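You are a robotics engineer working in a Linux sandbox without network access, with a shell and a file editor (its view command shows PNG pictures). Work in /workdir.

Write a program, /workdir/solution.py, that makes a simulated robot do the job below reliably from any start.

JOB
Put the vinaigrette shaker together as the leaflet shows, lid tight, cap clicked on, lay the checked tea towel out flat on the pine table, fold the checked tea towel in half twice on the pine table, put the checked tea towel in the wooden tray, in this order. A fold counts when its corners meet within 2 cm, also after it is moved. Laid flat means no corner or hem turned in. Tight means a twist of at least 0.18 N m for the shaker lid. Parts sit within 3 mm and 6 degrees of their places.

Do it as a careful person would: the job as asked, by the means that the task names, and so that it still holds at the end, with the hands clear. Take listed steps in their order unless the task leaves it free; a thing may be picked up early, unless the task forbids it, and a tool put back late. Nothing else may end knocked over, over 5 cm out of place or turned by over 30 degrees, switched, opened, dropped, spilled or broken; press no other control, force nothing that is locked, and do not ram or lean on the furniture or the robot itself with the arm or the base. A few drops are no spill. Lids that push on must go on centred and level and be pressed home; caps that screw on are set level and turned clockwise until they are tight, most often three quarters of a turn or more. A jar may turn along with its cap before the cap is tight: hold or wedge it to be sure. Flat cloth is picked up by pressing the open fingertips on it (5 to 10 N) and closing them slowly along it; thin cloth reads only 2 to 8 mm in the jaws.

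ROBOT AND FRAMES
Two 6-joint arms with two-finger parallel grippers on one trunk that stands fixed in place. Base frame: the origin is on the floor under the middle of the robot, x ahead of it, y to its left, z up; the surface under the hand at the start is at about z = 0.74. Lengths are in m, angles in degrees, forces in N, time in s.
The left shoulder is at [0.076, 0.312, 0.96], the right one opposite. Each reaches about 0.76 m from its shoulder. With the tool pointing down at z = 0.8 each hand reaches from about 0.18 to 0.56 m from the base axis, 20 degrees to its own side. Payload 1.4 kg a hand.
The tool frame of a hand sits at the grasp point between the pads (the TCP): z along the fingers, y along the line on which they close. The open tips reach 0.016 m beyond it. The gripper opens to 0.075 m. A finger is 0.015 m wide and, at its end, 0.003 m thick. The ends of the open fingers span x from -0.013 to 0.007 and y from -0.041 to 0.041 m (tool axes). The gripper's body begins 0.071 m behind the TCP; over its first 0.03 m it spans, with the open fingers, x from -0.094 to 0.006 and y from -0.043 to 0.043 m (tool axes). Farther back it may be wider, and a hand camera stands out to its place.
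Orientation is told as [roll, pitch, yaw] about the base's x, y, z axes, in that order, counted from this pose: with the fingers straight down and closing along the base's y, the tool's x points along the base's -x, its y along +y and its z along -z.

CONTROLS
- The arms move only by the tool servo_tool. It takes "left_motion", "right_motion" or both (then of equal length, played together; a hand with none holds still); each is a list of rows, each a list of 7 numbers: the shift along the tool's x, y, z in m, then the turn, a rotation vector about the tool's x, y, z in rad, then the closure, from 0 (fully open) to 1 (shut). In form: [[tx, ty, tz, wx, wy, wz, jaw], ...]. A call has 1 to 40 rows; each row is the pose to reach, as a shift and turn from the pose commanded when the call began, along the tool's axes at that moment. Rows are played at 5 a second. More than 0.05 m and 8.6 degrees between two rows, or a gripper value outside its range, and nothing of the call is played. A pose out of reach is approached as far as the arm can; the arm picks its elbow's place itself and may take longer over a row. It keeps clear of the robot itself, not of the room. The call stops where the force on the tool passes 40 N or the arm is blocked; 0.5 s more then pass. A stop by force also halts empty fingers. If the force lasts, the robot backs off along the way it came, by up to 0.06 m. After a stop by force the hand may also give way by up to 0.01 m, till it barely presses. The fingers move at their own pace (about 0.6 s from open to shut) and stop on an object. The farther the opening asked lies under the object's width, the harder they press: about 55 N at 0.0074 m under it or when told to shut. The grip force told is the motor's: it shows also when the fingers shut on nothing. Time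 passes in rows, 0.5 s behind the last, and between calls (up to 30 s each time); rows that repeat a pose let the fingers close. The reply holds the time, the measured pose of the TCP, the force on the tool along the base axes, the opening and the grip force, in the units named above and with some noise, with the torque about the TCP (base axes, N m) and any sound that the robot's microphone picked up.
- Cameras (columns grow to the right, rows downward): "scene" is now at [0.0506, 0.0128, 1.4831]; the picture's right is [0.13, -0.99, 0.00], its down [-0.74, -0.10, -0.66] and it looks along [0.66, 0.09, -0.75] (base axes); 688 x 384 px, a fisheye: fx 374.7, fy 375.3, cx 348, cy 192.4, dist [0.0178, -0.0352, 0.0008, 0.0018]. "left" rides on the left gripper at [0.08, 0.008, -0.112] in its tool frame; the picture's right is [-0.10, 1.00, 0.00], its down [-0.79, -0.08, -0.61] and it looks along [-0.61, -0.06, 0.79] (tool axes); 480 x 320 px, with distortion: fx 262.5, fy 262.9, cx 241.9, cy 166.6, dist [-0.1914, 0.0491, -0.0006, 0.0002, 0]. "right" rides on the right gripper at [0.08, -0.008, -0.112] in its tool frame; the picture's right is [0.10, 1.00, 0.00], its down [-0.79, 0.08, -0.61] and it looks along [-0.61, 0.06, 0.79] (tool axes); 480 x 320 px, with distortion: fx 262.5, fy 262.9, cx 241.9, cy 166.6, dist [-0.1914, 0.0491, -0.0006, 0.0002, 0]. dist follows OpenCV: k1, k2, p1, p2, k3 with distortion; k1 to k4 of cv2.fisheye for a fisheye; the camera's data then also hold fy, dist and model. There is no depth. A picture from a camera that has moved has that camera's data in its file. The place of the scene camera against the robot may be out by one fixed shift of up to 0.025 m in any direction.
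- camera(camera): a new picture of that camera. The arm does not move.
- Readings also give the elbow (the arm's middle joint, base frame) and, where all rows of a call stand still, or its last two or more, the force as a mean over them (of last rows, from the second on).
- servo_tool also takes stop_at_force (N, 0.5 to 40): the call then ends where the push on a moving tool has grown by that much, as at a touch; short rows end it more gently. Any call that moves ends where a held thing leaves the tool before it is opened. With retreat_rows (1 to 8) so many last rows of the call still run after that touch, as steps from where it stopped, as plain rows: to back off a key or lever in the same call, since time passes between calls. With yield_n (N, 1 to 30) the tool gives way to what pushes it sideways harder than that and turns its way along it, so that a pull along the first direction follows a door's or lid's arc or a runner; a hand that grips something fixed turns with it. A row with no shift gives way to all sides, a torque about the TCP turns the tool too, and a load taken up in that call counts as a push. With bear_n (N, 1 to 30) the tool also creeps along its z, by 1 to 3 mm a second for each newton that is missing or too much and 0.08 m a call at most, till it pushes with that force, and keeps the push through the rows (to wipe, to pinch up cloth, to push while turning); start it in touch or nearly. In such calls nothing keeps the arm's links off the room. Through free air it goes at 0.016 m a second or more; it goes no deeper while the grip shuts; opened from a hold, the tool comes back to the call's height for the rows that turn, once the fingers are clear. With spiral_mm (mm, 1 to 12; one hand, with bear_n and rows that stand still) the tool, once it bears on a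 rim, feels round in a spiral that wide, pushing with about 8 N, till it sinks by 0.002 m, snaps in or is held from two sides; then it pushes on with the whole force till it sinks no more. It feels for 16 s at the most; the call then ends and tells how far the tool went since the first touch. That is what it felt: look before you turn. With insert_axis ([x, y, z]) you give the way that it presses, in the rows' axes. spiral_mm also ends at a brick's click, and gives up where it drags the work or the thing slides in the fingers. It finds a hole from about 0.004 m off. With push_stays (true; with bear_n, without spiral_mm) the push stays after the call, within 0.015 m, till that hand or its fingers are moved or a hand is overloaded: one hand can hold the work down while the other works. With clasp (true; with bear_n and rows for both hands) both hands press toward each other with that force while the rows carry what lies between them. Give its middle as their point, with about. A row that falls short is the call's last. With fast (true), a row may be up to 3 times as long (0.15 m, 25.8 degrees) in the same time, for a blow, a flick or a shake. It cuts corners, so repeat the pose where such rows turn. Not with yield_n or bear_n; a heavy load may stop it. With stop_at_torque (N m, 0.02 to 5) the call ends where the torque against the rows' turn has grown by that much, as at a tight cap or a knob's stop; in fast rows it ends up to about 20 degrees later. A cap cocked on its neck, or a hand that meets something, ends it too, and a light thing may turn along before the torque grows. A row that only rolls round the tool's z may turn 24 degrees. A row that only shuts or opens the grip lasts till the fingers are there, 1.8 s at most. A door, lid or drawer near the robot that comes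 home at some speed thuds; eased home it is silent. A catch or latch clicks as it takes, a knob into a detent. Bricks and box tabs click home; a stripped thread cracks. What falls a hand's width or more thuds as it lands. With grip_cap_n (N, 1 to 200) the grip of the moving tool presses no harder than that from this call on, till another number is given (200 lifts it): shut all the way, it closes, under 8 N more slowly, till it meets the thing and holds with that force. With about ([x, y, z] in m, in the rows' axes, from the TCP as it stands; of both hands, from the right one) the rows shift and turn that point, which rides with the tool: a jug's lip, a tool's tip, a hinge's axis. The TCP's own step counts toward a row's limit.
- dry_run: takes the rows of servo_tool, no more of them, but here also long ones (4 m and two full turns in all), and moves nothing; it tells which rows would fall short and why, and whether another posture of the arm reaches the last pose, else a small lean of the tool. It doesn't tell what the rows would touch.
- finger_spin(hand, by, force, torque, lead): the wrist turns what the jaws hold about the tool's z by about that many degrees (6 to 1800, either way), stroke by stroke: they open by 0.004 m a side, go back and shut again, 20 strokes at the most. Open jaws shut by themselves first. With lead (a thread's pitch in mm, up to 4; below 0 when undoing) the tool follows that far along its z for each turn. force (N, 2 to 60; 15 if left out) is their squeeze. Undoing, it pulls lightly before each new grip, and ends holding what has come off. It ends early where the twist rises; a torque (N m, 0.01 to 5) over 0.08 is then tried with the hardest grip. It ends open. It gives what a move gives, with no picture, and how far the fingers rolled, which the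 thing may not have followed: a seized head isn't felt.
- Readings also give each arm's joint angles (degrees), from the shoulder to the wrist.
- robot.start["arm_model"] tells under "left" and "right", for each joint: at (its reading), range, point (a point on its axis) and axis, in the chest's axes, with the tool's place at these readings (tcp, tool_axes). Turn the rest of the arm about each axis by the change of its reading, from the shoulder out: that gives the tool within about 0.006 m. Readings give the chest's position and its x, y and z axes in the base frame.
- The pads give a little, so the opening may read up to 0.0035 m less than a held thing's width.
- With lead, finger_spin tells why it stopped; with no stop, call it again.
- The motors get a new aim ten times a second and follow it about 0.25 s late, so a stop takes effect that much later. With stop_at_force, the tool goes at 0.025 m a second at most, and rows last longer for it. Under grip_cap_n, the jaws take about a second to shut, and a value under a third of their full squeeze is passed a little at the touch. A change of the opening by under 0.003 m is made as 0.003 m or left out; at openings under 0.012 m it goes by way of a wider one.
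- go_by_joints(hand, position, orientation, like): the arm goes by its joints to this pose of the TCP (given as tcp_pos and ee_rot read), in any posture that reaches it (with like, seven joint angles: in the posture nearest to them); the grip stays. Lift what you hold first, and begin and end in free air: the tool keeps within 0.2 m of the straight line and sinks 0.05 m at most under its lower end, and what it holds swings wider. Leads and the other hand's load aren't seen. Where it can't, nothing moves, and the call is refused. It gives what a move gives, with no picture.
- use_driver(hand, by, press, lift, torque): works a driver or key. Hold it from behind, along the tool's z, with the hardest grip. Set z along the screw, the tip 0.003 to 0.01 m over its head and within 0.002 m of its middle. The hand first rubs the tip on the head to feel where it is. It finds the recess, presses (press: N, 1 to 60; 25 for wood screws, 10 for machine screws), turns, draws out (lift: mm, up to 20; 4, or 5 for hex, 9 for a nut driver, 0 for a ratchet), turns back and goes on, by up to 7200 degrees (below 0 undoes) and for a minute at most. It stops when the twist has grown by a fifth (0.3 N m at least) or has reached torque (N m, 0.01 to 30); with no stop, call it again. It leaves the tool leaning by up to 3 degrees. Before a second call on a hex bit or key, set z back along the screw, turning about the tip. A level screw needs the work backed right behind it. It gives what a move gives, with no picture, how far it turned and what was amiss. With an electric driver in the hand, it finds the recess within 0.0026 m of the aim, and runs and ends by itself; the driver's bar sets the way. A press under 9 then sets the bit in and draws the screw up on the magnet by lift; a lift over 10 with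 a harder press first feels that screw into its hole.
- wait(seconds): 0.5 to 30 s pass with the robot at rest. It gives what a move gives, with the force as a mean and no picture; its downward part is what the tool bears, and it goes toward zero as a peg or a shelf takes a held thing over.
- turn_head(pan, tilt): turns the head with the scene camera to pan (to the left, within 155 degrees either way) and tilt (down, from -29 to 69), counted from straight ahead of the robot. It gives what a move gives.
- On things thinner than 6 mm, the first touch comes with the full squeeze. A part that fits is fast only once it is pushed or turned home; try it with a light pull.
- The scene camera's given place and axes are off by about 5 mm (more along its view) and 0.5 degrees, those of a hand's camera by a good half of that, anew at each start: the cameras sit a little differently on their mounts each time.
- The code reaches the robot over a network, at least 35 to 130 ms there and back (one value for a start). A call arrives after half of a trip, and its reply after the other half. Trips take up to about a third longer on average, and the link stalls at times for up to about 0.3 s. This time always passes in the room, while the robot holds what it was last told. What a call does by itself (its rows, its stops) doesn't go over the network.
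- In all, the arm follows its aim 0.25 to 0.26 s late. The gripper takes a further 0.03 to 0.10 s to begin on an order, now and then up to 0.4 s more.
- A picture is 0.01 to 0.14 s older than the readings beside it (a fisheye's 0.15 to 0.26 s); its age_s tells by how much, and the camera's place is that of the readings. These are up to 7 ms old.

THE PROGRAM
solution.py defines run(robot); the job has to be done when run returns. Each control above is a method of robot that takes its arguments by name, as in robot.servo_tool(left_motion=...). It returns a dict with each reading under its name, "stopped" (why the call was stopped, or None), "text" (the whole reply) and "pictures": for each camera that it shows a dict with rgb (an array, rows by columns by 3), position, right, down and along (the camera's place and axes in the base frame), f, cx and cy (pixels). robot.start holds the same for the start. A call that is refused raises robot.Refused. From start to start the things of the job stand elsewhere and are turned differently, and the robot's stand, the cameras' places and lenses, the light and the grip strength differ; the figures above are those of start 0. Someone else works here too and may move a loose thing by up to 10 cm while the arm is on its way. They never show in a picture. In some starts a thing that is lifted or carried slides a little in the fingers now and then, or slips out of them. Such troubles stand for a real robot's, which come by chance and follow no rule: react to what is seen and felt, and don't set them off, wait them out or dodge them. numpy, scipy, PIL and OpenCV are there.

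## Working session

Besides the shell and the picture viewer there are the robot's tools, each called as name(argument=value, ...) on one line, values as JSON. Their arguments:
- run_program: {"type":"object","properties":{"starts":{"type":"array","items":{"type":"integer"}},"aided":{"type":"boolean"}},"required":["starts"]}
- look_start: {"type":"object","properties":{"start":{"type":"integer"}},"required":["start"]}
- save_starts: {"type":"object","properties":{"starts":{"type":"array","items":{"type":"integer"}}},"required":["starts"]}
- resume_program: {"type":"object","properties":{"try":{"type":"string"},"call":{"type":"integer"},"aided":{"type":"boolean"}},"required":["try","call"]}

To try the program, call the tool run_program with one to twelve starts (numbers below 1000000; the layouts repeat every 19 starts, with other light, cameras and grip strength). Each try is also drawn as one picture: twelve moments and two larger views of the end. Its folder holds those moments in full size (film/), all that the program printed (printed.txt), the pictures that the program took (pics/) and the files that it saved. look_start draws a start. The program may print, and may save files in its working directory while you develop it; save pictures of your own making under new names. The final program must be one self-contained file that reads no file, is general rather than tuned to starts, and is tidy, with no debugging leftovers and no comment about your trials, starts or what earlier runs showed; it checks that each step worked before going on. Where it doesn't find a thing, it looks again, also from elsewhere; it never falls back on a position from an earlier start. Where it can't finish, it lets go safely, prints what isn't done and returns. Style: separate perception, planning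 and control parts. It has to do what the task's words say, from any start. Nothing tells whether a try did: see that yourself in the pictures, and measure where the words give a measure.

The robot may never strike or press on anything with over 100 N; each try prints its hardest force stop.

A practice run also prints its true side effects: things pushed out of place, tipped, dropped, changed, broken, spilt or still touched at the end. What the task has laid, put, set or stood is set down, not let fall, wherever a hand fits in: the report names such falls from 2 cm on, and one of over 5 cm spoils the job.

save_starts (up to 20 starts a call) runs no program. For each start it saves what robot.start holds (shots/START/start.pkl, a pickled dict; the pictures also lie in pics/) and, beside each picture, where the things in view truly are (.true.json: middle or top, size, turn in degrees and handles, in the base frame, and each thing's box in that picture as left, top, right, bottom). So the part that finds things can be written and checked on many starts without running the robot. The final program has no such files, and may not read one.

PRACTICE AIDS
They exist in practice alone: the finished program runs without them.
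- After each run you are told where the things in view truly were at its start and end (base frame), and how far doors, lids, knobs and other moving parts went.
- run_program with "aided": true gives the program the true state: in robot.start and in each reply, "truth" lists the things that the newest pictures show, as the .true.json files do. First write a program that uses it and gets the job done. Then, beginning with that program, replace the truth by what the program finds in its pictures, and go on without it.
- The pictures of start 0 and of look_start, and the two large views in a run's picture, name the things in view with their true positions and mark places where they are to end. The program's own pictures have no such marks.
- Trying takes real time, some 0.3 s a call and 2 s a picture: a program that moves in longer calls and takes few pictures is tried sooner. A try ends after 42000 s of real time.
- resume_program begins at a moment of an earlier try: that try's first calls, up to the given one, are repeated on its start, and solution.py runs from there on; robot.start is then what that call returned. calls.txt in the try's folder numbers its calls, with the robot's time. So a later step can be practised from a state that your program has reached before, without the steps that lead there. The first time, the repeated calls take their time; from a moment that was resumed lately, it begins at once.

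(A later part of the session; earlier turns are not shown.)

View /workdir/view/a.png

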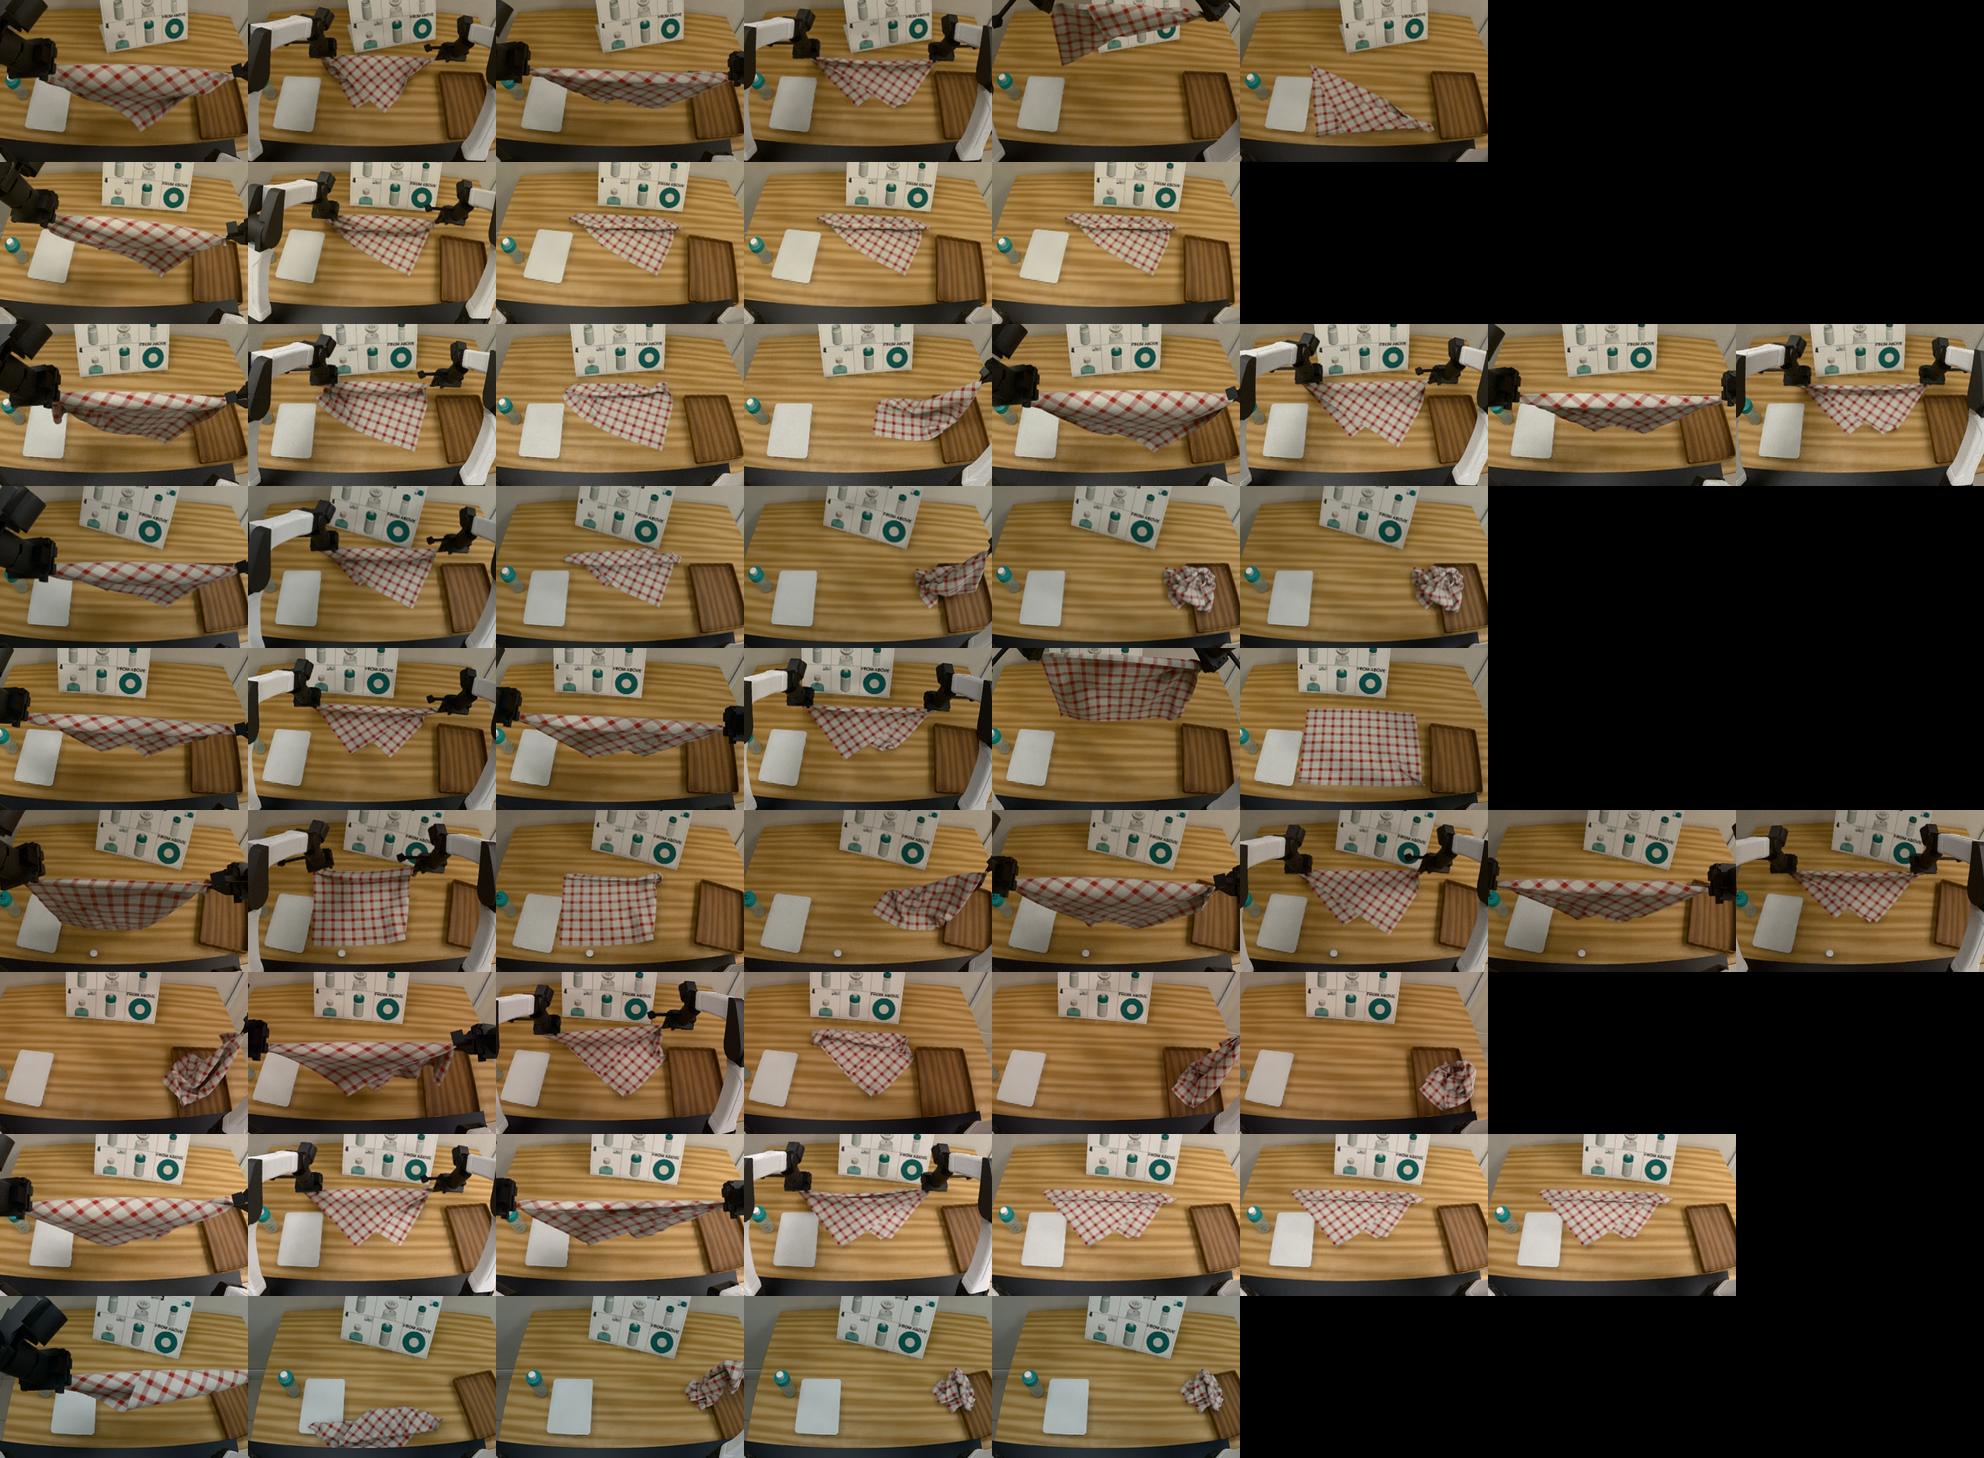

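```bash
cd /workdir/dev; ls -la . src; wc -l src/*.py; ls ../runs | tail -20
```

```text
.:
total 416
drwxr-xr-x 3 agent agent  4096 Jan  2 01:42 .
drwxr-xr-x 8 agent agent  4096 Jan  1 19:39 ..
-rw-r--r-- 1 agent agent  1282 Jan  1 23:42 a.py
-rw-r--r-- 1 agent agent   575 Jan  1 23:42 b.py
-rw-r--r-- 1 agent agent  1232 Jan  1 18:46 base0.py
-rw-r--r-- 1 agent agent  3801 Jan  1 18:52 base1.py
-rw-r--r-- 1 agent agent  9576 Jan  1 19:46 base2.py
-rw-r--r-- 1 agent agent   883 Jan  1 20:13 build.py
-rw-r--r-- 1 agent agent  1549 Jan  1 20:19 c1.py
-rw-r--r-- 1 agent agent  2539 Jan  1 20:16 c2.py
-rw-r--r-- 1 agent agent   852 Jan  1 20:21 c3.py
-rw-r--r-- 1 agent agent   741 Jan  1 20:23 c4.py
-rw-r--r-- 1 agent agent   724 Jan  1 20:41 c5.py
-rw-r--r-- 1 agent agent   556 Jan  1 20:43 c6.py
-rw-r--r-- 1 agent agent  1877 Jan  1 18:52 cam.py
-rw-r--r-- 1 agent agent   748 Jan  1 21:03 data.py
-rw-r--r-- 1 agent agent  4937 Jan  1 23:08 dbg.py
-rw-r--r-- 1 agent agent   473 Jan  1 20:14 ed.py
-rw-r--r-- 1 agent agent   318 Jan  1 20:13 env.py
-rw-r--r-- 1 agent agent 85232 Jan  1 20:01 err.pkl
-rw-r--r-- 1 agent agent 10159 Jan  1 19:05 err_005_start17.pkl
-rw-r--r-- 1 agent agent 10159 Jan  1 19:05 err_005_start3.pkl
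-rw-r--r-- 1 agent agent   958 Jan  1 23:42 fake.py
-rw-r--r-- 1 agent agent  2261 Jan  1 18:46 kin.py
-rw-r--r-- 1 agent agent  1138 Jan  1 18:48 mont.py
-rw-r--r-- 1 agent agent   505 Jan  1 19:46 ortho.py
-rw-r--r-- 1 agent agent   278 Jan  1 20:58 p0.py
-rw-r--r-- 1 agent agent   310 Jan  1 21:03 p1.py
-rw-r--r-- 1 agent agent   797 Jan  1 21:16 p10.py
-rw-r--r-- 1 agent agent  1852 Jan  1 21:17 p11.py
-rw-r--r-- 1 agent agent   553 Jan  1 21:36 p12.py
-rw-r--r-- 1 agent agent   676 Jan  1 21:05 p2.py
-rw-r--r-- 1 agent agent   599 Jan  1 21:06 p3.py
-rw-r--r-- 1 agent agent   597 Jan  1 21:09 p4.py
-rw-r--r-- 1 agent agent  1175 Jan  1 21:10 p5.py
-rw-r--r-- 1 agent agent   685 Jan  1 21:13 p6.py
-rw-r--r-- 1 agent agent   235 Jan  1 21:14 p7.py
-rw-r--r-- 1 agent agent   415 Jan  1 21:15 p8.py
-rw-r--r-- 1 agent agent  1246 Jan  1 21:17 p9.py
-rw-r--r-- 1 agent agent  1668 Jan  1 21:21 q1.py
-rw-r--r-- 1 agent agent   617 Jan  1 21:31 q2.py
-rw-r--r-- 1 agent agent   342 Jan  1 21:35 q3.py
-rw-r--r-- 1 agent agent   577 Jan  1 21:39 q4.py
-rw-r--r-- 1 agent agent   487 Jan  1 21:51 q5.py
-rw-r--r-- 1 agent agent  1088 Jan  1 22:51 q6.py
drwxr-xr-x 2 agent agent  4096 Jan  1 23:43 src
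-rw-r--r-- 1 agent agent   811 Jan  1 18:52 t1.py
-rw-r--r-- 1 agent agent   430 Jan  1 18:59 t2.py
-rw-r--r-- 1 agent agent   922 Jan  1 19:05 t3.py
-rw-r--r-- 1 agent agent  2501 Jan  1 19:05 t4.py
-rw-r--r-- 1 agent agent   519 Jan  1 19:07 t5.py
-rw-r--r-- 1 agent agent  2501 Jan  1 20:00 t6.py
-rw-r--r-- 1 agent agent  1549 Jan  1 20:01 t7.py
-rw-r--r-- 1 agent agent  2620 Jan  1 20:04 t8.py
-rw-r--r-- 1 agent agent  1079 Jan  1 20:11 t9.py
-rwxr-xr-x 1 agent agent   608 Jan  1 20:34 tr.sh
-rw-r--r-- 1 agent agent   308 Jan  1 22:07 v1.py
-rw-r--r-- 1 agent agent  1084 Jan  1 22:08 v2.py
-rw-r--r-- 1 agent agent   853 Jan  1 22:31 v3.py
-rw-r--r-- 1 agent agent   457 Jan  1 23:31 v4.py
-rw-r--r-- 1 agent agent   838 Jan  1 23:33 v5.py
-rw-r--r-- 1 agent agent   382 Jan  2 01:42 v6.py
-rw-r--r-- 1 agent agent   839 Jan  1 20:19 x1.py
-rw-r--r-- 1 agent agent   536 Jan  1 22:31 x10.py
-rw-r--r-- 1 agent agent  1308 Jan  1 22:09 x11.py
-rw-r--r-- 1 agent agent  1937 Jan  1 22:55 x12.py
-rw-r--r-- 1 agent agent  3254 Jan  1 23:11 x13.py
-rw-r--r-- 1 agent agent  4585 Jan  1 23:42 x14.py
-rw-r--r-- 1 agent agent  1383 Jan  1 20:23 x2.py
-rw-r--r-- 1 agent agent  3193 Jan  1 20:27 x3.py
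-rw-r--r-- 1 agent agent  1176 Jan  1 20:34 x4.py
-rw-r--r-- 1 agent agent   392 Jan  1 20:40 x5.py
-rw-r--r-- 1 agent agent   708 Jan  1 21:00 x6.py
-rw-r--r-- 1 agent agent  1136 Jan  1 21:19 x7.py
-rw-r--r-- 1 agent agent   636 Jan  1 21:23 x8.py
-rw-r--r-- 1 agent agent  1098 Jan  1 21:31 x9.py

src:
total 132
drwxr-xr-x 2 agent agent  4096 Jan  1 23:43 .
drwxr-xr-x 3 agent agent  4096 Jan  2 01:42 ..
-rw-r--r-- 1 agent agent  6890 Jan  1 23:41 10_geometry.py
-rw-r--r-- 1 agent agent 11704 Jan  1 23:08 20_view.py
-rw-r--r-- 1 agent agent  4950 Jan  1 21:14 22_calibration.py
-rw-r--r-- 1 agent agent  3604 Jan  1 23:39 23_layout.py
-rw-r--r-- 1 agent agent 16992 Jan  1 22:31 24_parts.py
-rw-r--r-- 1 agent agent  6913 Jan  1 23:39 26_cloth.py
-rw-r--r-- 1 agent agent 12595 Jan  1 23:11 30_planning.py
-rw-r--r-- 1 agent agent  3801 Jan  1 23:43 32_cloth_planning.py
-rw-r--r-- 1 agent agent 12191 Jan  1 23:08 40_control.py
-rw-r--r-- 1 agent agent  1749 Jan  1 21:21 50_job.py
-rw-r--r-- 1 agent agent 16034 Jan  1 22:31 52_shaker.py
-rw-r--r-- 1 agent agent  9981 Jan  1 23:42 60_towel.py
   203 src/10_geometry.py
   255 src/20_view.py
   104 src/22_calibration.py
    69 src/23_layout.py
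   364 src/24_parts.py
   141 src/26_cloth.py
   282 src/30_planning.py
    77 src/32_cloth_planning.py
   254 src/40_control.py
    37 src/50_job.py
   343 src/52_shaker.py
   194 src/60_towel.py
  2323 total
028_start19
028_start21
028_start23
028_start26
029_start19
029_start21
029_start22
029_start23
029_start24
029_start26
030_start57
030_start58
030_start59
030_start60
030_start61
030_start62
030_start63
030_start66
030_start67
030_start73
```

```bash
cd /workdir/dev; cat src/10_geometry.py src/20_view.py
```

```text
"""Assembles the vinaigrette shaker, then lays out, folds and puts away the tea towel.

The file has five parts: geometry, perception (pictures to things), planning (things to
poses), control (poses to calls on the robot) and the job itself. Lengths are in metres,
angles in degrees, and poses are true ones: the readings are corrected by a calibration
that the robot makes at the start.
"""
import contextlib
import itertools
import math
from dataclasses import dataclass, replace

import cv2
import numpy as np
from scipy import ndimage
from scipy.spatial import cKDTree
from scipy.spatial.transform import Rotation

TABLE = 0.74
UP = np.array([0.0, 0.0, 1.0])


class Trouble(Exception):
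    """A step of the job did not work out."""


class Dropped(Trouble):
    """What a hand held has left it."""


# ======================================================================================
# Geometry
# ======================================================================================

def vec(*parts):
    return np.hstack(parts).astype(float)


def norm(v):
    return np.linalg.norm(v, axis=-1)


def unit(v):
    return v / np.maximum(norm(v), 1e-12)[..., None]


def heading(angle):
    """The level unit vector at this angle from the base's x."""
    return vec(math.cos(math.radians(angle)), math.sin(math.radians(angle)), 0)


def bearing(v):
    return math.degrees(math.atan2(v[1], v[0]))


def wrap(angle, period=360):
    return (angle + period / 2) % period - period / 2


def angle_between(a, b):
    return math.degrees(math.acos(np.clip(unit(a) @ unit(b), -1, 1)))


def at_height(point, z):
    return vec(point[0], point[1], z)


def rotation(rotvec):
    """The matrix of a rotation vector given in degrees."""
    return cv2.Rodrigues(np.radians(np.asarray(rotvec, float)))[0]


def rotvec_of(matrix):
    return Rotation.from_matrix(matrix).as_rotvec(degrees=True)


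def rotation_between(a, b):
    return rotation(unit(np.cross(a, b)) * angle_between(a, b))


def cross2(a, b):
    return a[..., 0] * b[..., 1] - a[..., 1] * b[..., 0]


FINGERS_DOWN = np.diag([-1.0, 1.0, -1.0])


def tool_axes(yaw, lean=0.0, toward=None):
    """Fingers down, turned by yaw, then their tips leant toward a bearing (yaw if none)."""
    side = np.cross(heading(yaw if toward is None else toward), UP)
    return rotation(side * lean) @ rotation(UP * yaw) @ FINGERS_DOWN


@dataclass
class Pose:
    p: np.ndarray
    R: np.ndarray

    def shifted(self, shift):
        return Pose(self.p + shift, self.R)

    def raised(self, height):
        return self.shifted(UP * height)

    def backed(self, distance):
        return self.shifted(-self.R[:, 2] * distance)

    def turned(self, turn, about):
        return Pose(about + turn @ (self.p - about), turn @ self.R)

    def toward(self, other, share):
        return Pose(self.p + (other.p - self.p) * share,
                    self.R @ rotation(rotvec_of(self.R.T @ other.R) * share))

    def to_base(self, points):
        return self.p + points @ self.R.T

    def to_local(self, points):
        return (points - self.p) @ self.R

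    def then(self, local):
        return Pose(self.to_base(local.p), self.R @ local.R)

    def inverse(self):
        return Pose(-self.p @ self.R, self.R.T)


class Chain:
    """The kinematics of one arm, with its joints' stiffness and friction."""

    LOW = np.array([-148.0, -88, 35, -88, -88, -118])
    HIGH = np.array([148.0, 118, 175, 88, 88, 118])
    AXES = np.array([[0.0, 0, 1], [0, 1, 0], [0, 1, 0], [0, 1, 0], [0, 0, 1], [1, 0, 0]])
    LINKS = np.array([[0.02, 0, 0], [0, 0, 0.264], [0.245, 0, 0.06], [0.074, 0, 0], [0, 0, 0],
                      [0.1663, 0, -0.044]])
    ZERO = np.array([0.0, 0, 90, 0, 0, 0])
    FLANGE = np.array([[0.0, 0, 1], [0, 1, 0], [-1, 0, 0]])
    STIFFNESS = np.radians([80.0, 75, 80, 14, 10, 10])

    def __init__(self, side):
        self.base = vec(0.06, 0.3 * side, 0.96)

    def frames(self, q):
        """The tool's pose, and a point on each joint's axis with that axis."""
        p, R, points, axes = self.base, np.eye(3), [], []
        for axis, angle, link in zip(self.AXES, q - self.ZERO, self.LINKS):
            points.append(p)
            axes.append(R @ axis)
            R = R @ rotation(axis * angle)
            p = p + R @ link
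        return Pose(p, R @ self.FLANGE), np.array(points), np.array(axes)

    def forward(self, q):
        return self.frames(q)[0]

    def inverse(self, pose):
        """The joint angles for a pose, or None where it is too far away."""
        wrist = pose.p - pose.R @ vec(0.044, 0, 0.1663) - self.base
        pan = bearing(wrist)
        local = rotation(-UP * pan) @ pose.R
        yaw = math.asin(min(max(local[1, 2], -1), 1))
        pitch = math.atan2(-local[2, 2], local[0, 2])
        hand = rotation((0, math.degrees(pitch), 0)) @ rotation(UP * math.degrees(yaw))
        rest = hand.T @ local @ self.FLANGE.T
        out = math.hypot(wrist[0], wrist[1]) - 0.02 - 0.074 * math.cos(pitch)
        up = wrist[2] + 0.074 * math.sin(pitch)
        upper, fore = 0.264, math.hypot(0.245, 0.06)
        cosine = (out * out + up * up - upper * upper - fore * fore) / (2 * upper * fore)
        if abs(cosine) > 1:
            return None
        bend = math.acos(cosine)
        shoulder = math.atan2(out, up) - math.atan2(fore * math.sin(bend), upper + fore * cosine)
        elbow = bend + math.atan2(0.06, 0.245)
        return np.degrees([math.radians(pan), shoulder, elbow, pitch - shoulder - elbow + math.pi / 2,
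                           yaw, math.atan2(rest[2, 1], rest[1, 1])])

    def true_pose(self, q, errors):
        """Where the tool is at a reading, given six joint offsets and the base's shift (mm)."""
        return self.forward(q + errors[:6] + self._sag(q)).shifted(errors[6:9] / 1000)

    def reading_for(self, pose, errors):
        q = self.inverse(pose.shifted(-errors[6:9] / 1000))
        return None if q is None else q - errors[:6] - self._sag(q - errors[:6])

    @staticmethod
    def _sag(q):
        """The wrist droops as the hand is held out."""
        return vec(0, 0, 0, 0.65 * math.sin(math.radians(q[1] + q[2] + q[3])), 0, 0)

    def margin(self, q):
        return -99.0 if q is None else min((q - self.LOW).min(), (self.HIGH - q).min())

    def deflection(self, q, force):
        """How far the joints' aims have to lead for the tool to push with this force."""
        pose, points, axes = self.frames(q)
        return np.cross(axes, pose.p - points) @ force / self.STIFFNESS

    def play(self, q):
        """How far each joint trails its aim by friction. The shoulder's grows with its load."""
        pose, points, axes = self.frames(q)
        lever = np.cross(points[[2, 3, 5]] - points[1], -UP) @ axes[1]
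        load = abs(lever @ (10.8, 7.1, 13.0))
        return vec(0.42, 0.33 + 0.11 * load, 0.88, 0.85, 0.7, 0.8)


# ======================================================================================
# Perception
# ======================================================================================

def camera_pose(picture):
    """The camera's pose as the robot reports it."""
    u, _, v = np.linalg.svd(np.array([picture["right"], picture["down"], picture["along"]], float).T)
    return Pose(vec(picture["position"]), u @ v)


def corrected(pose, error):
    """A camera's pose after a shift (mm) and a turn about its own axes (degrees)."""
    return Pose(pose.p + error[:3] / 1000, pose.R @ rotation(error[3:]))


class View:
    """A picture with its camera. One from a hand also knows that hand's joints and pose."""

    def __init__(self, picture, pose, q=None, hand=None):
        self.rgb = np.asarray(picture["rgb"])
        self.pose, self.rated_pose, self.q, self.hand = pose, camera_pose(picture), q, hand
        self.focal = vec(picture["f"], picture["fy"])
        self.centre = vec(picture["cx"], picture["cy"])
        self.dist = vec(picture["dist"])
        self.fisheye = picture["model"] == "fisheye"
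        trace_view(self)  #DBG

    def smooth(self, sigma=0.7):
        return cv2.GaussianBlur(self.rgb.astype(np.float32), (0, 0), sigma)

    def project(self, points, pose=None):
        """The pixels of points; those far outside the field of view land off the picture."""
        x, y, z = np.moveaxis((pose or self.pose).to_local(np.asarray(points, float)), -1, 0)
        k, off_axis = self.dist, np.hypot(x, y)
        if self.fisheye:
            angle = np.arctan2(off_axis, z)
            a2 = angle * angle
            scale = angle * (1 + a2 * (k[0] + a2 * (k[1] + a2 * (k[2] + a2 * k[3])))) / np.maximum(off_axis, 1e-9)
            return np.stack([x * scale, y * scale], -1) * self.focal + self.centre
        depth = np.maximum(z, off_axis / 2 + 1e-6)
        x, y = x / depth, y / depth
        r2 = x * x + y * y
        scale = 1 + r2 * (k[0] + r2 * (k[1] + r2 * k[4]))
        return np.stack([x * scale + 2 * k[2] * x * y + k[3] * (r2 + 2 * x * x),
                         y * scale + 2 * k[3] * x * y + k[2] * (r2 + 2 * y * y)], -1) * self.focal + self.centre

    def rays(self, pixels):
        pixels = np.ascontiguousarray(pixels, float)
        matrix = np.array([[self.focal[0], 0, self.centre[0]], [0, self.focal[1], self.centre[1]], [0, 0, 1]])
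        flat = pixels.reshape(-1, 1, 2)
        if self.fisheye:
            plane = cv2.fisheye.undistortPoints(flat, matrix, self.dist)
        else:
            plane = cv2.undistortPointsIter(flat, matrix, self.dist, None, None, (3, 30, 1e-8))
        rays = unit(np.c_[plane.reshape(-1, 2), np.ones(len(flat))]) @ self.pose.R.T
        return rays.reshape(pixels.shape[:-1] + (3,))

    def on_level(self, pixels, z):
        rays = self.rays(pixels)
        return self.pose.p + rays * ((z - self.pose.p[2]) / np.minimum(rays[..., 2], -0.02))[..., None]

    def shows(self, pixels, border=2):
        height, width = self.rgb.shape[:2]
        return ((pixels >= border) & (pixels <= (width - 1 - border, height - 1 - border))).all(-1)

    def from_above(self, image, grid, z=TABLE):
        """An image of this view, resampled onto a level grid; zero where it shows nothing."""
        pixels = self.project(grid.points(z)).astype(np.float32)
        return cv2.remap(image, pixels[..., 0], pixels[..., 1], cv2.INTER_LINEAR)


@dataclass
class Grid:
    """A map of a part of the table: rows run along x, columns along y."""
    x: tuple
    y: tuple
    cell: float

    @property
    def shape(self):
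        return tuple(round((high - low) / self.cell) for low, high in (self.x, self.y))

    def points(self, z):
        xs, ys = (low + np.arange(count) * self.cell for (low, _), count in zip((self.x, self.y), self.shape))
        return np.stack(np.broadcast_arrays(xs[:, None], ys[None, :], z), -1)

    def place(self, cells):
        return np.asarray(cells) * self.cell + (self.x[0], self.y[0])

    def cells(self, places):
        return (np.asarray(places)[..., :2] - (self.x[0], self.y[0])) / self.cell


WORKTOP = Grid((0.16, 0.80), (-0.76, 0.66), 0.004)


def sample(image, pixels):
    return ndimage.map_coordinates(image, [pixels[..., 1], pixels[..., 0]], order=1, mode="nearest")


def disc(radius):
    return cv2.getStructuringElement(cv2.MORPH_ELLIPSE, (2 * radius + 1, 2 * radius + 1))


def grown(mask, radius):
    """A mask grown by so many pixels, or shrunk if the radius is negative."""
    operation = cv2.dilate if radius > 0 else cv2.erode
    return operation(mask.astype(np.uint8), disc(abs(radius))) > 0


class Colours:
    """Colour cues of a view, taken against the pine so that light and colour cast drop out."""

    def __init__(self, view):
        self.image = view.smooth()
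        logs = np.log(self.image + 3)
        blue, green = logs[..., 2] - logs[..., 0], logs[..., 1] - logs[..., 0]
        top = self.image.max(2)
        pine = (blue < -0.55) & (green > 0.55 * blue) & (green < -0.05) & (top > 40)
        pine &= top > 0.75 * np.median(top[pine]) if pine.any() else pine
        if pine.sum() < 200:
            self.pine, pine_blue, pine_green = np.percentile(top, 70), -0.95, -0.33
        else:
            self.pine, pine_blue, pine_green = (np.median(cue[pine]) for cue in (top, blue, green))
        self.brightness = top / self.pine
        self.blue, self.green = blue - pine_blue, green - pine_green
        self.dark = self.brightness < 0.3
        self.pale = np.clip(self.blue / 0.8, 0, 1)
        self.dim = (math.log(self.pine) + pine_green - logs[..., 1]) / 0.5
        self.red = 0.33 * self.blue - self.green
        self.cloth = (self.blue - self.green) / 0.42


def steepest_fall(image, pixels, normals, reach):
    """Where along each normal an image falls most steeply: the offsets and the falls."""
    offsets = np.arange(-reach - 2, reach + 2.01, 0.5)
    profiles = sample(image, pixels[:, None] + normals[:, None] * offsets[:, None])
    falls = profiles[:, :-6] - profiles[:, 6:]
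    middles = offsets[3:-3]
    best = np.argmax(falls * (1 - 0.3 * (middles / (reach + 1)) ** 2), axis=1)
    near = np.clip(best[:, None] + np.arange(-1, 7), 0, len(offsets) - 2)
    weights = np.take_along_axis(np.maximum(-np.diff(profiles), 0), near, 1) ** 2 + 1e-12
    return (weights * (offsets[near] + 0.25)).sum(1) / weights.sum(1), falls[np.arange(len(best)), best]


def robust_fit(misses, priors, x, spread, scale, weight=1.0):
    """One linearised least-squares step in which misses well over `scale` count for little."""
    def linearised(function):
        value = function(x)
        return value, np.array([(function(x + step) - value) / 0.01 for step in np.diag(0.01 * spread)]).T

    (miss, slope), (prior, prior_slope) = linearised(misses), linearised(priors)
    step = np.zeros(len(x))
    for _ in range(12):
        weights = (weight / scale) ** 2 / (1 + ((miss + slope @ step) / scale) ** 2)
        step = -np.linalg.solve(slope.T * weights @ slope + prior_slope.T @ prior_slope,
                                slope.T * weights @ miss + prior_slope.T @ prior)
    return x + step * spread


@dataclass
class Slab:
    """A rectangular thing on the table; yaw is the bearing of its length."""
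    centre: np.ndarray
    yaw: float
    size: tuple

    @property
    def axes(self):
        return np.array([heading(self.yaw)[:2], heading(self.yaw + 90)[:2]])

    def at(self, along, across, z=TABLE):
        """The point that lies so far from the centre, along the length and to the left of it."""
        return vec(self.centre + (along, across) @ self.axes, z)

    def corners(self):
        return self.centre + np.array([[-1, -1], [1, -1], [1, 1], [-1, 1]]) * self.size / 2 @ self.axes

    def distance(self, points):
        """The level distance of points from the outline, negative inside."""
        beyond = abs((np.asarray(points)[..., :2] - self.centre) @ self.axes.T) - np.divide(self.size, 2)
        return norm(np.maximum(beyond, 0)) + np.minimum(beyond.max(-1), 0)

    def outline(self, spacing, inset=0.0):
        """Points along the four sides, less an inset at the corners, with their outward normals."""
        corners, points, normals = self.corners(), [], []
        for a, b in zip(corners, np.roll(corners, -1, 0)):
            along = unit(b - a)
            steps = np.linspace(inset, norm(b - a) - inset, int(norm(b - a) / spacing + 0.01))
            points.append(a + steps[:, None] * along)
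            normals.append(np.tile((along[1], -along[0]), (len(steps), 1)))
        return np.vstack(points), np.vstack(normals)


def best_rectangle(inside, around, grid, size, yaws):
    """The rectangle that is best filled by one map and ringed by another, with its score."""
    span = int(norm(vec(size)) / 2 / grid.cell) + 6
    offsets = (np.indices((2 * span + 1,) * 2).transpose(1, 2, 0) - span) * grid.cell
    best = (-np.inf, None)
    for yaw in yaws:
        distance = Slab(np.zeros(2), yaw, size).distance(offsets)
        score = 0
        for image, zone in ((inside, (distance < 0) & (distance > -0.03)), (around, (distance > 0) & (distance < 0.016))):
            score = score + cv2.filter2D(image.astype(np.float32), -1, (zone / zone.sum()).astype(np.float32),
                                         borderType=cv2.BORDER_CONSTANT)
        cell = np.unravel_index(score.argmax(), score.shape)
        if score[cell] / 2 > best[0]:
            best = (score[cell] / 2, Slab(grid.place(cell), float(yaw), size))
    return best


BOARD_SIZE, BOARD_HEIGHT = (0.24, 0.17), 0.007
TRAY_SIZE, TRAY_HEIGHT, TRAY_FLOOR = (0.305, 0.235), 0.03, 0.005


def find_board(view):
    """The white prep board, roughly, or None."""
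    colours = Colours(view)
    lit = view.from_above((~colours.dark).astype(np.float32), WORKTOP, TABLE + 0.005)
    pale = view.from_above(colours.pale, WORKTOP, TABLE + 0.005)
    score, board = best_rectangle(lit * (pale > 0.6), lit * (pale < 0.4), WORKTOP, BOARD_SIZE, range(-90, 90, 3))
    return board if score > 0.7 else None


def find_tray(view):
    """The tray, which is darker and redder than the pine, roughly, or None."""
    colours = Colours(view)
    wood, redder, dark, dim = (view.from_above(image.astype(np.float32), WORKTOP, TABLE + TRAY_HEIGHT / 2) for image in (
        colours.cloth < 0.55, colours.red - 0.13 * np.minimum(colours.blue, 0) > 0.032, colours.dark, colours.dim))
    tray = wood * (0.7 * np.clip(dim, 0, 1.6) + 0.5 * grown(grown(redder > 0.5, -2), 5))
    hidden = grown(grown(dark > 0.5, -3), 4)
    score, tray = best_rectangle(np.where(hidden, 0.8, tray), np.where(hidden, 0.6, 1 - tray), WORKTOP, TRAY_SIZE,
                                 range(-90, 90, 2))
    trace("tray", score)  #DBG
    return tray if score > 0.65 else None


def fingertip_pixels(view, mount):
    """The pixels of the two open fingers' ends, seen dark against whatever lies behind them."""
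    brightness, found = view.smooth().max(2), []
    for u, v in view.project(FINGER_ENDS, mount).astype(int):
        window = cv2.resize(brightness[v - 28:v + 28, u - 28:u + 28], None, fx=4, fy=4)
        finger = window < (np.percentile(window, 3) + np.percentile(window[:56], 30)) / 2
        labels, count = ndimage.label(finger)
        if not count:
            return np.full((2, 2), np.nan)
        rows, columns = np.nonzero(labels == 1 + np.argmax(np.bincount(labels.ravel())[1:]))
        end = rows < rows.min() + 8
        found.append(vec(u - 28.5 + (columns[end].mean() + 0.5) / 4, v - 28.5 + rows.min() / 4))
    return np.array(found)


FINGER_ENDS = np.array([[0.007, -0.039, 0.016], [0.007, 0.039, 0.016]])
```

```bash
cd /workdir/dev; cat src/26_cloth.py src/32_cloth_planning.py
```

```text
CLOTH = Grid((0.15, 0.72), (-0.76, 0.5), 0.002)
CLOTH_LEVEL = TABLE + 0.002
CHECK = 0.04


@dataclass
class Corner:
    """A corner of the cloth's outline: its tip, its bisector and the angle between its sides."""
    tip: np.ndarray
    inward: np.ndarray
    angle: float = 90


def contour_of(mask, grid):
    """The outline of a mask, anticlockwise, with a point every millimetre."""
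    contours, _ = cv2.findContours(mask.astype(np.uint8), cv2.RETR_EXTERNAL, cv2.CHAIN_APPROX_NONE)
    if not contours or cv2.contourArea(max(contours, key=len)) * grid.cell ** 2 < 4e-4:
        return np.zeros((0, 2))
    points = ndimage.gaussian_filter1d(grid.place(max(contours, key=len)[:, 0, ::-1]), 1.2, axis=0, mode="wrap")
    points = np.vstack([points, points[:1]])
    marks = np.r_[0, np.cumsum(norm(np.diff(points, axis=0)))]
    points = np.array([np.interp(np.arange(0, marks[-1], 0.001), marks, column) for column in points.T]).T
    return points if cross2(points, np.roll(points, -1, 0)).sum() > 0 else points[::-1]


def line_through(points):
    """A point on the line that fits the points best, and its direction from first to last."""
    way = np.linalg.svd(points - points.mean(0), full_matrices=False)[2][0]
    return points.mean(0), way * np.sign(way @ (points[-1] - points[0]))


def corners_of(contour, reach=35, bluntest=135):
    """The jutting corners of a contour, judged by `reach` millimetres of each side."""
    if len(contour) < 3 * reach:
        return []
    back, ahead = (unit(np.roll(contour, shift, 0) - contour) for shift in (reach, -reach))
    angles = np.degrees(np.arctan2(cross2(ahead, back), (ahead * back).sum(1))) % 360
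    corners = []
    for index in np.flatnonzero((angles == ndimage.minimum_filter1d(angles, reach + 1, mode="wrap")) & (angles < bluntest)):
        (a, u), (b, v) = (line_through(contour.take(index + way * np.arange(6, reach + 1), 0, mode="wrap"))
                          for way in (1, -1))
        tip = a + u * cross2(b - a, v) / max(cross2(u, v), 1e-6)
        if norm(tip - contour[index]) > 0.008:
            tip, u, v = contour[index], ahead[index], back[index]
        corners.append(Corner(vec(tip, TABLE), vec(unit(u + v), 0), angle_between(u, v)))
    return corners


def checks_in(red, mask, grid):
    """The middles of the red squares in which the towel's stripes cross."""
    red = ndimage.gaussian_filter(red, 0.0028 / grid.cell)
    peaks = np.argwhere((red == ndimage.maximum_filter(red, round(0.016 / grid.cell) | 1)) & mask & (red > 0.2))
    peaks = peaks[((peaks > 0) & (peaks < np.array(red.shape) - 1)).all(1)]
    if not len(peaks):
        return np.zeros((0, 2))
    peaks = peaks[red[tuple(peaks.T)] > 0.62 * np.percentile(red[tuple(peaks.T)], 80)]
    middle = red[tuple(peaks.T)]
    sides = np.array([[red[tuple((peaks + way * step).T)] for step in np.eye(2, dtype=int)] for way in (-1, 1)])
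    return grid.place(peaks + ((sides[1] - sides[0]) / np.maximum(4 * middle - 2 * sides.sum(0), 1e-6)).T)


class Weave:
    """A run of checks that belong to one unbroken piece of the cloth, grown from one of them.

    `weft` holds their places on the cloth itself and `points` those on the table.
    """

    def __init__(self, checks, seed, yaw, slack=0.007):
        self.weft, self.points = np.zeros((0, 2)), np.zeros((0, 2))
        if not len(checks):
            return
        tree, self.axes = cKDTree(checks), np.array([heading(yaw)[:2], heading(yaw + 90)[:2]])
        taken = {(0, 0): tree.query(seed[:2])[1]}
        while len(taken) > len(self.points):
            self.weft, self.points = CHECK * np.array(list(taken)), checks[list(taken.values())]
            for cell in sorted({(i + a, j + b) for i, j in taken for a, b in ((1, 0), (-1, 0), (0, 1), (0, -1))} - set(taken)):
                miss, index = tree.query(self.place(CHECK * vec(cell)))
                if miss < slack and index not in taken.values():
                    taken[cell] = index

    def _near(self, spot):
        """The affine map from the cloth to the table that holds about a spot on the cloth."""
        offsets = self.weft - spot
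        weights = 1 / (1 + (norm(offsets) / 0.05) ** 4)
        design = np.c_[offsets, np.ones(len(offsets))]
        stiff = np.diag([1, 1, 0]) * 2e-4 * weights.max()
        return np.linalg.solve(design.T * weights @ design + stiff,
                               design.T * weights @ self.points + stiff[:, :2] @ self.axes)

    def place(self, spot):
        """Where a spot of the cloth lies on the table."""
        return self._near(spot)[2]

    def spot(self, place):
        """Which spot of the cloth lies at a place on the table."""
        spot = self.weft[np.argmin(norm(self.points - place[:2]))]
        for _ in range(2):
            local = self._near(spot)
            spot = spot + np.linalg.solve(local[:2].T, place[:2] - local[2])
        return spot


class Cloth:
    """The towel as one view shows it, taken to lie on the table."""

    def __init__(self, view, layout, grid=CLOTH):
        colours = Colours(view)
        self.grid, self.mask = grid, layout.towel(view, grid)
        self.contour = contour_of(self.mask, grid)
        self.area = self.mask.sum() * grid.cell ** 2
        self.checks = checks_in(view.from_above(colours.red, grid, CLOTH_LEVEL), self.mask, grid)
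        shown = view.from_above((~colours.dark).astype(np.float32), grid) > 0.9
        shown[[0, -1]] = shown[:, [0, -1]] = False
        shown = grown(shown, -round(0.01 / grid.cell))
        self.corners = [corner for corner in corners_of(self.contour)
                        if ndimage.map_coordinates(shown, grid.cells(corner.tip)[:, None], order=0)[0]]

    def corner_near(self, guess, within):
        """The corner that is most like an expected one, or None."""
        return best((norm(corner.tip - guess.tip) + angle_between(corner.inward, guess.inward) / 3000, corner)
                    for corner in self.corners
                    if norm(corner.tip - guess.tip) < within and angle_between(corner.inward, guess.inward) < 60)

    def tip_toward(self, way, near=None, within=1.0):
        """The part of the outline that juts out farthest this way, or None."""
        points = self.contour if near is None else self.contour[norm(self.contour - near[:2]) < within]
        if not len(points):
            return None
        tip = vec(points[np.argmax(points @ way[:2])], TABLE)
        cells = self.grid.points(TABLE)[self.mask]
        return Corner(tip, unit(cells[norm(cells - tip) < 0.035].mean(0) - tip))

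    def weave_at(self, corner, slack=0.007):
        """The checks that run on from a corner, along its sides."""
        return Weave(self.checks, corner.tip + 0.035 * corner.inward, bearing(corner.inward) - 45, slack)


def patch(point, reach=0.1):
    return Grid((point[0] - reach, point[0] + reach), (point[1] - reach, point[1] + reach), 0.001)


TIPS = vec(-0.001, 0, 0.016)
USUAL_TOWEL = (0.34, 0.48)


def plan_spread(layout, size=USUAL_TOWEL):
    """Where the towel is to lie, with a long hem toward the robot: off the tray, and off the board if it can be."""
    options, paper = [], cKDTree(WORKTOP.points(0)[layout.leaflet][:, :2])
    tray, board = (slab.outline(0.02)[0] for slab in (layout.tray, layout.board))
    for y, yaw in itertools.product(np.arange(-0.25, 0.1, 0.005), range(-8, 9, 2)):
        near = 0.217 + size[1] / 2 * abs(heading(yaw)[1])
        spread = Slab(vec(near + size[0] / 2, y), yaw, size)
        wants = (3 * (0.03 - spread.distance(tray).min()), 0.025 - spread.distance(board).min(),
                 2 * (0.08 - paper.query(spread.outline(0.03)[0])[0].min()))
        options.append((np.square(np.maximum(wants, 0)).sum() + (yaw / 300) ** 2 + (y / 30) ** 2, spread))
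    return best(options)


def room_beyond(layout, spread):
    """How far from the middle of its place, away from the robot, the towel may hang without touching the leaflet."""
    paper = (WORKTOP.points(0)[layout.leaflet][:, :2] - spread.centre) @ spread.axes.T
    ahead = paper[abs(paper[:, 1]) < spread.size[1] / 2 + 0.02, 0]
    return min(ahead.min(initial=1.0) - 0.015, 0.615 - spread.centre[0])


def tips_at(point, axes):
    """The tool's pose in which the fingertips stand on a point."""
    return Pose(point - axes @ TIPS + UP * 0.007 * abs(axes[2, 0]), axes)


def yaw_of(pose):
    """The yaw that a tool would have if it were swung to point down."""
    return bearing(-(rotation_between(pose.R[:, 2], -UP) @ pose.R[:, 0]))


def holding(arm, point, yaw):
    """A pose with the fingertips at a point, or as near to it as the arm gets. Far out, the hand leans."""
    out = arm.outward(point)
    lean = np.interp(point[0], (0.2, 0.26, 0.45, 0.55), (-20, 0, 0, 20))
    for shift in sorted(np.arange(-0.05, 0.051, 0.01), key=abs):
        tips = point + heading(out) * shift
        axes = tool_axes(out + np.clip(wrap(yaw - out), -105, 105), lean, out)
        pose = leant_into_reach(arm, Pose(tips - axes @ TIPS, axes), about=tips)
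        if pose:
            return pose
    raise Trouble(f"the {arm.name} arm does not reach {np.round(point, 2)}")


def plan_pinch(arm, point, yaws, room, gap):
    """A pose with both fingertips level on a point, at one of the yaws, a list of (cost, yaw)."""
    options, point = [], at_height(point, TABLE + BOARD_HEIGHT * (room.layout.board.distance(point) < gap / 3))
    for (cost, yaw), pitch in itertools.product(yaws, (0, 8, -8, 16, -16, 24, -24, 32, -32, 40)):
        pose = tips_at(point, tool_axes(yaw, pitch))
        options.append((cost + abs(pitch) / 16 + awkwardness(arm, pose, room, gap), pose))
    return best(options)


def astride(corner, facing=None):
    """The yaws at which the fingers stand on either side of a corner; by choice with the camera
    over the cloth if `facing` is true, and on the other side if it is false."""
    inward = bearing(corner.inward)
    return [(abs(turn) / 12 + 6 * (facing is not None and facing != (side == 180)), inward + side + turn)
            for side in (0, 180) for turn in (0, 15, -15, 30, -30, 45, -45)]


def laying(length):
    """The (distance, z) stations of a hand that lays hanging cloth of this length down without slack."""
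    shares = ((0, 1.1), (0.07, 0.9), (0.27, 0.8), (0.54, 0.63), (0.82, 0.38), (0.97, 0.17))
    return [(ahead * length, TABLE + height * length) for ahead, height in shares]


def arch(start, end):
    """The way of a corner that is turned over like a page: half a circle."""
    middle, radius = (start + end) / 2, norm(end - start) / 2
    return [middle + (start - middle) * heading(angle)[0] + UP * 0.93 * radius * heading(angle)[1]
            for angle in range(30, 181, 15)]
```

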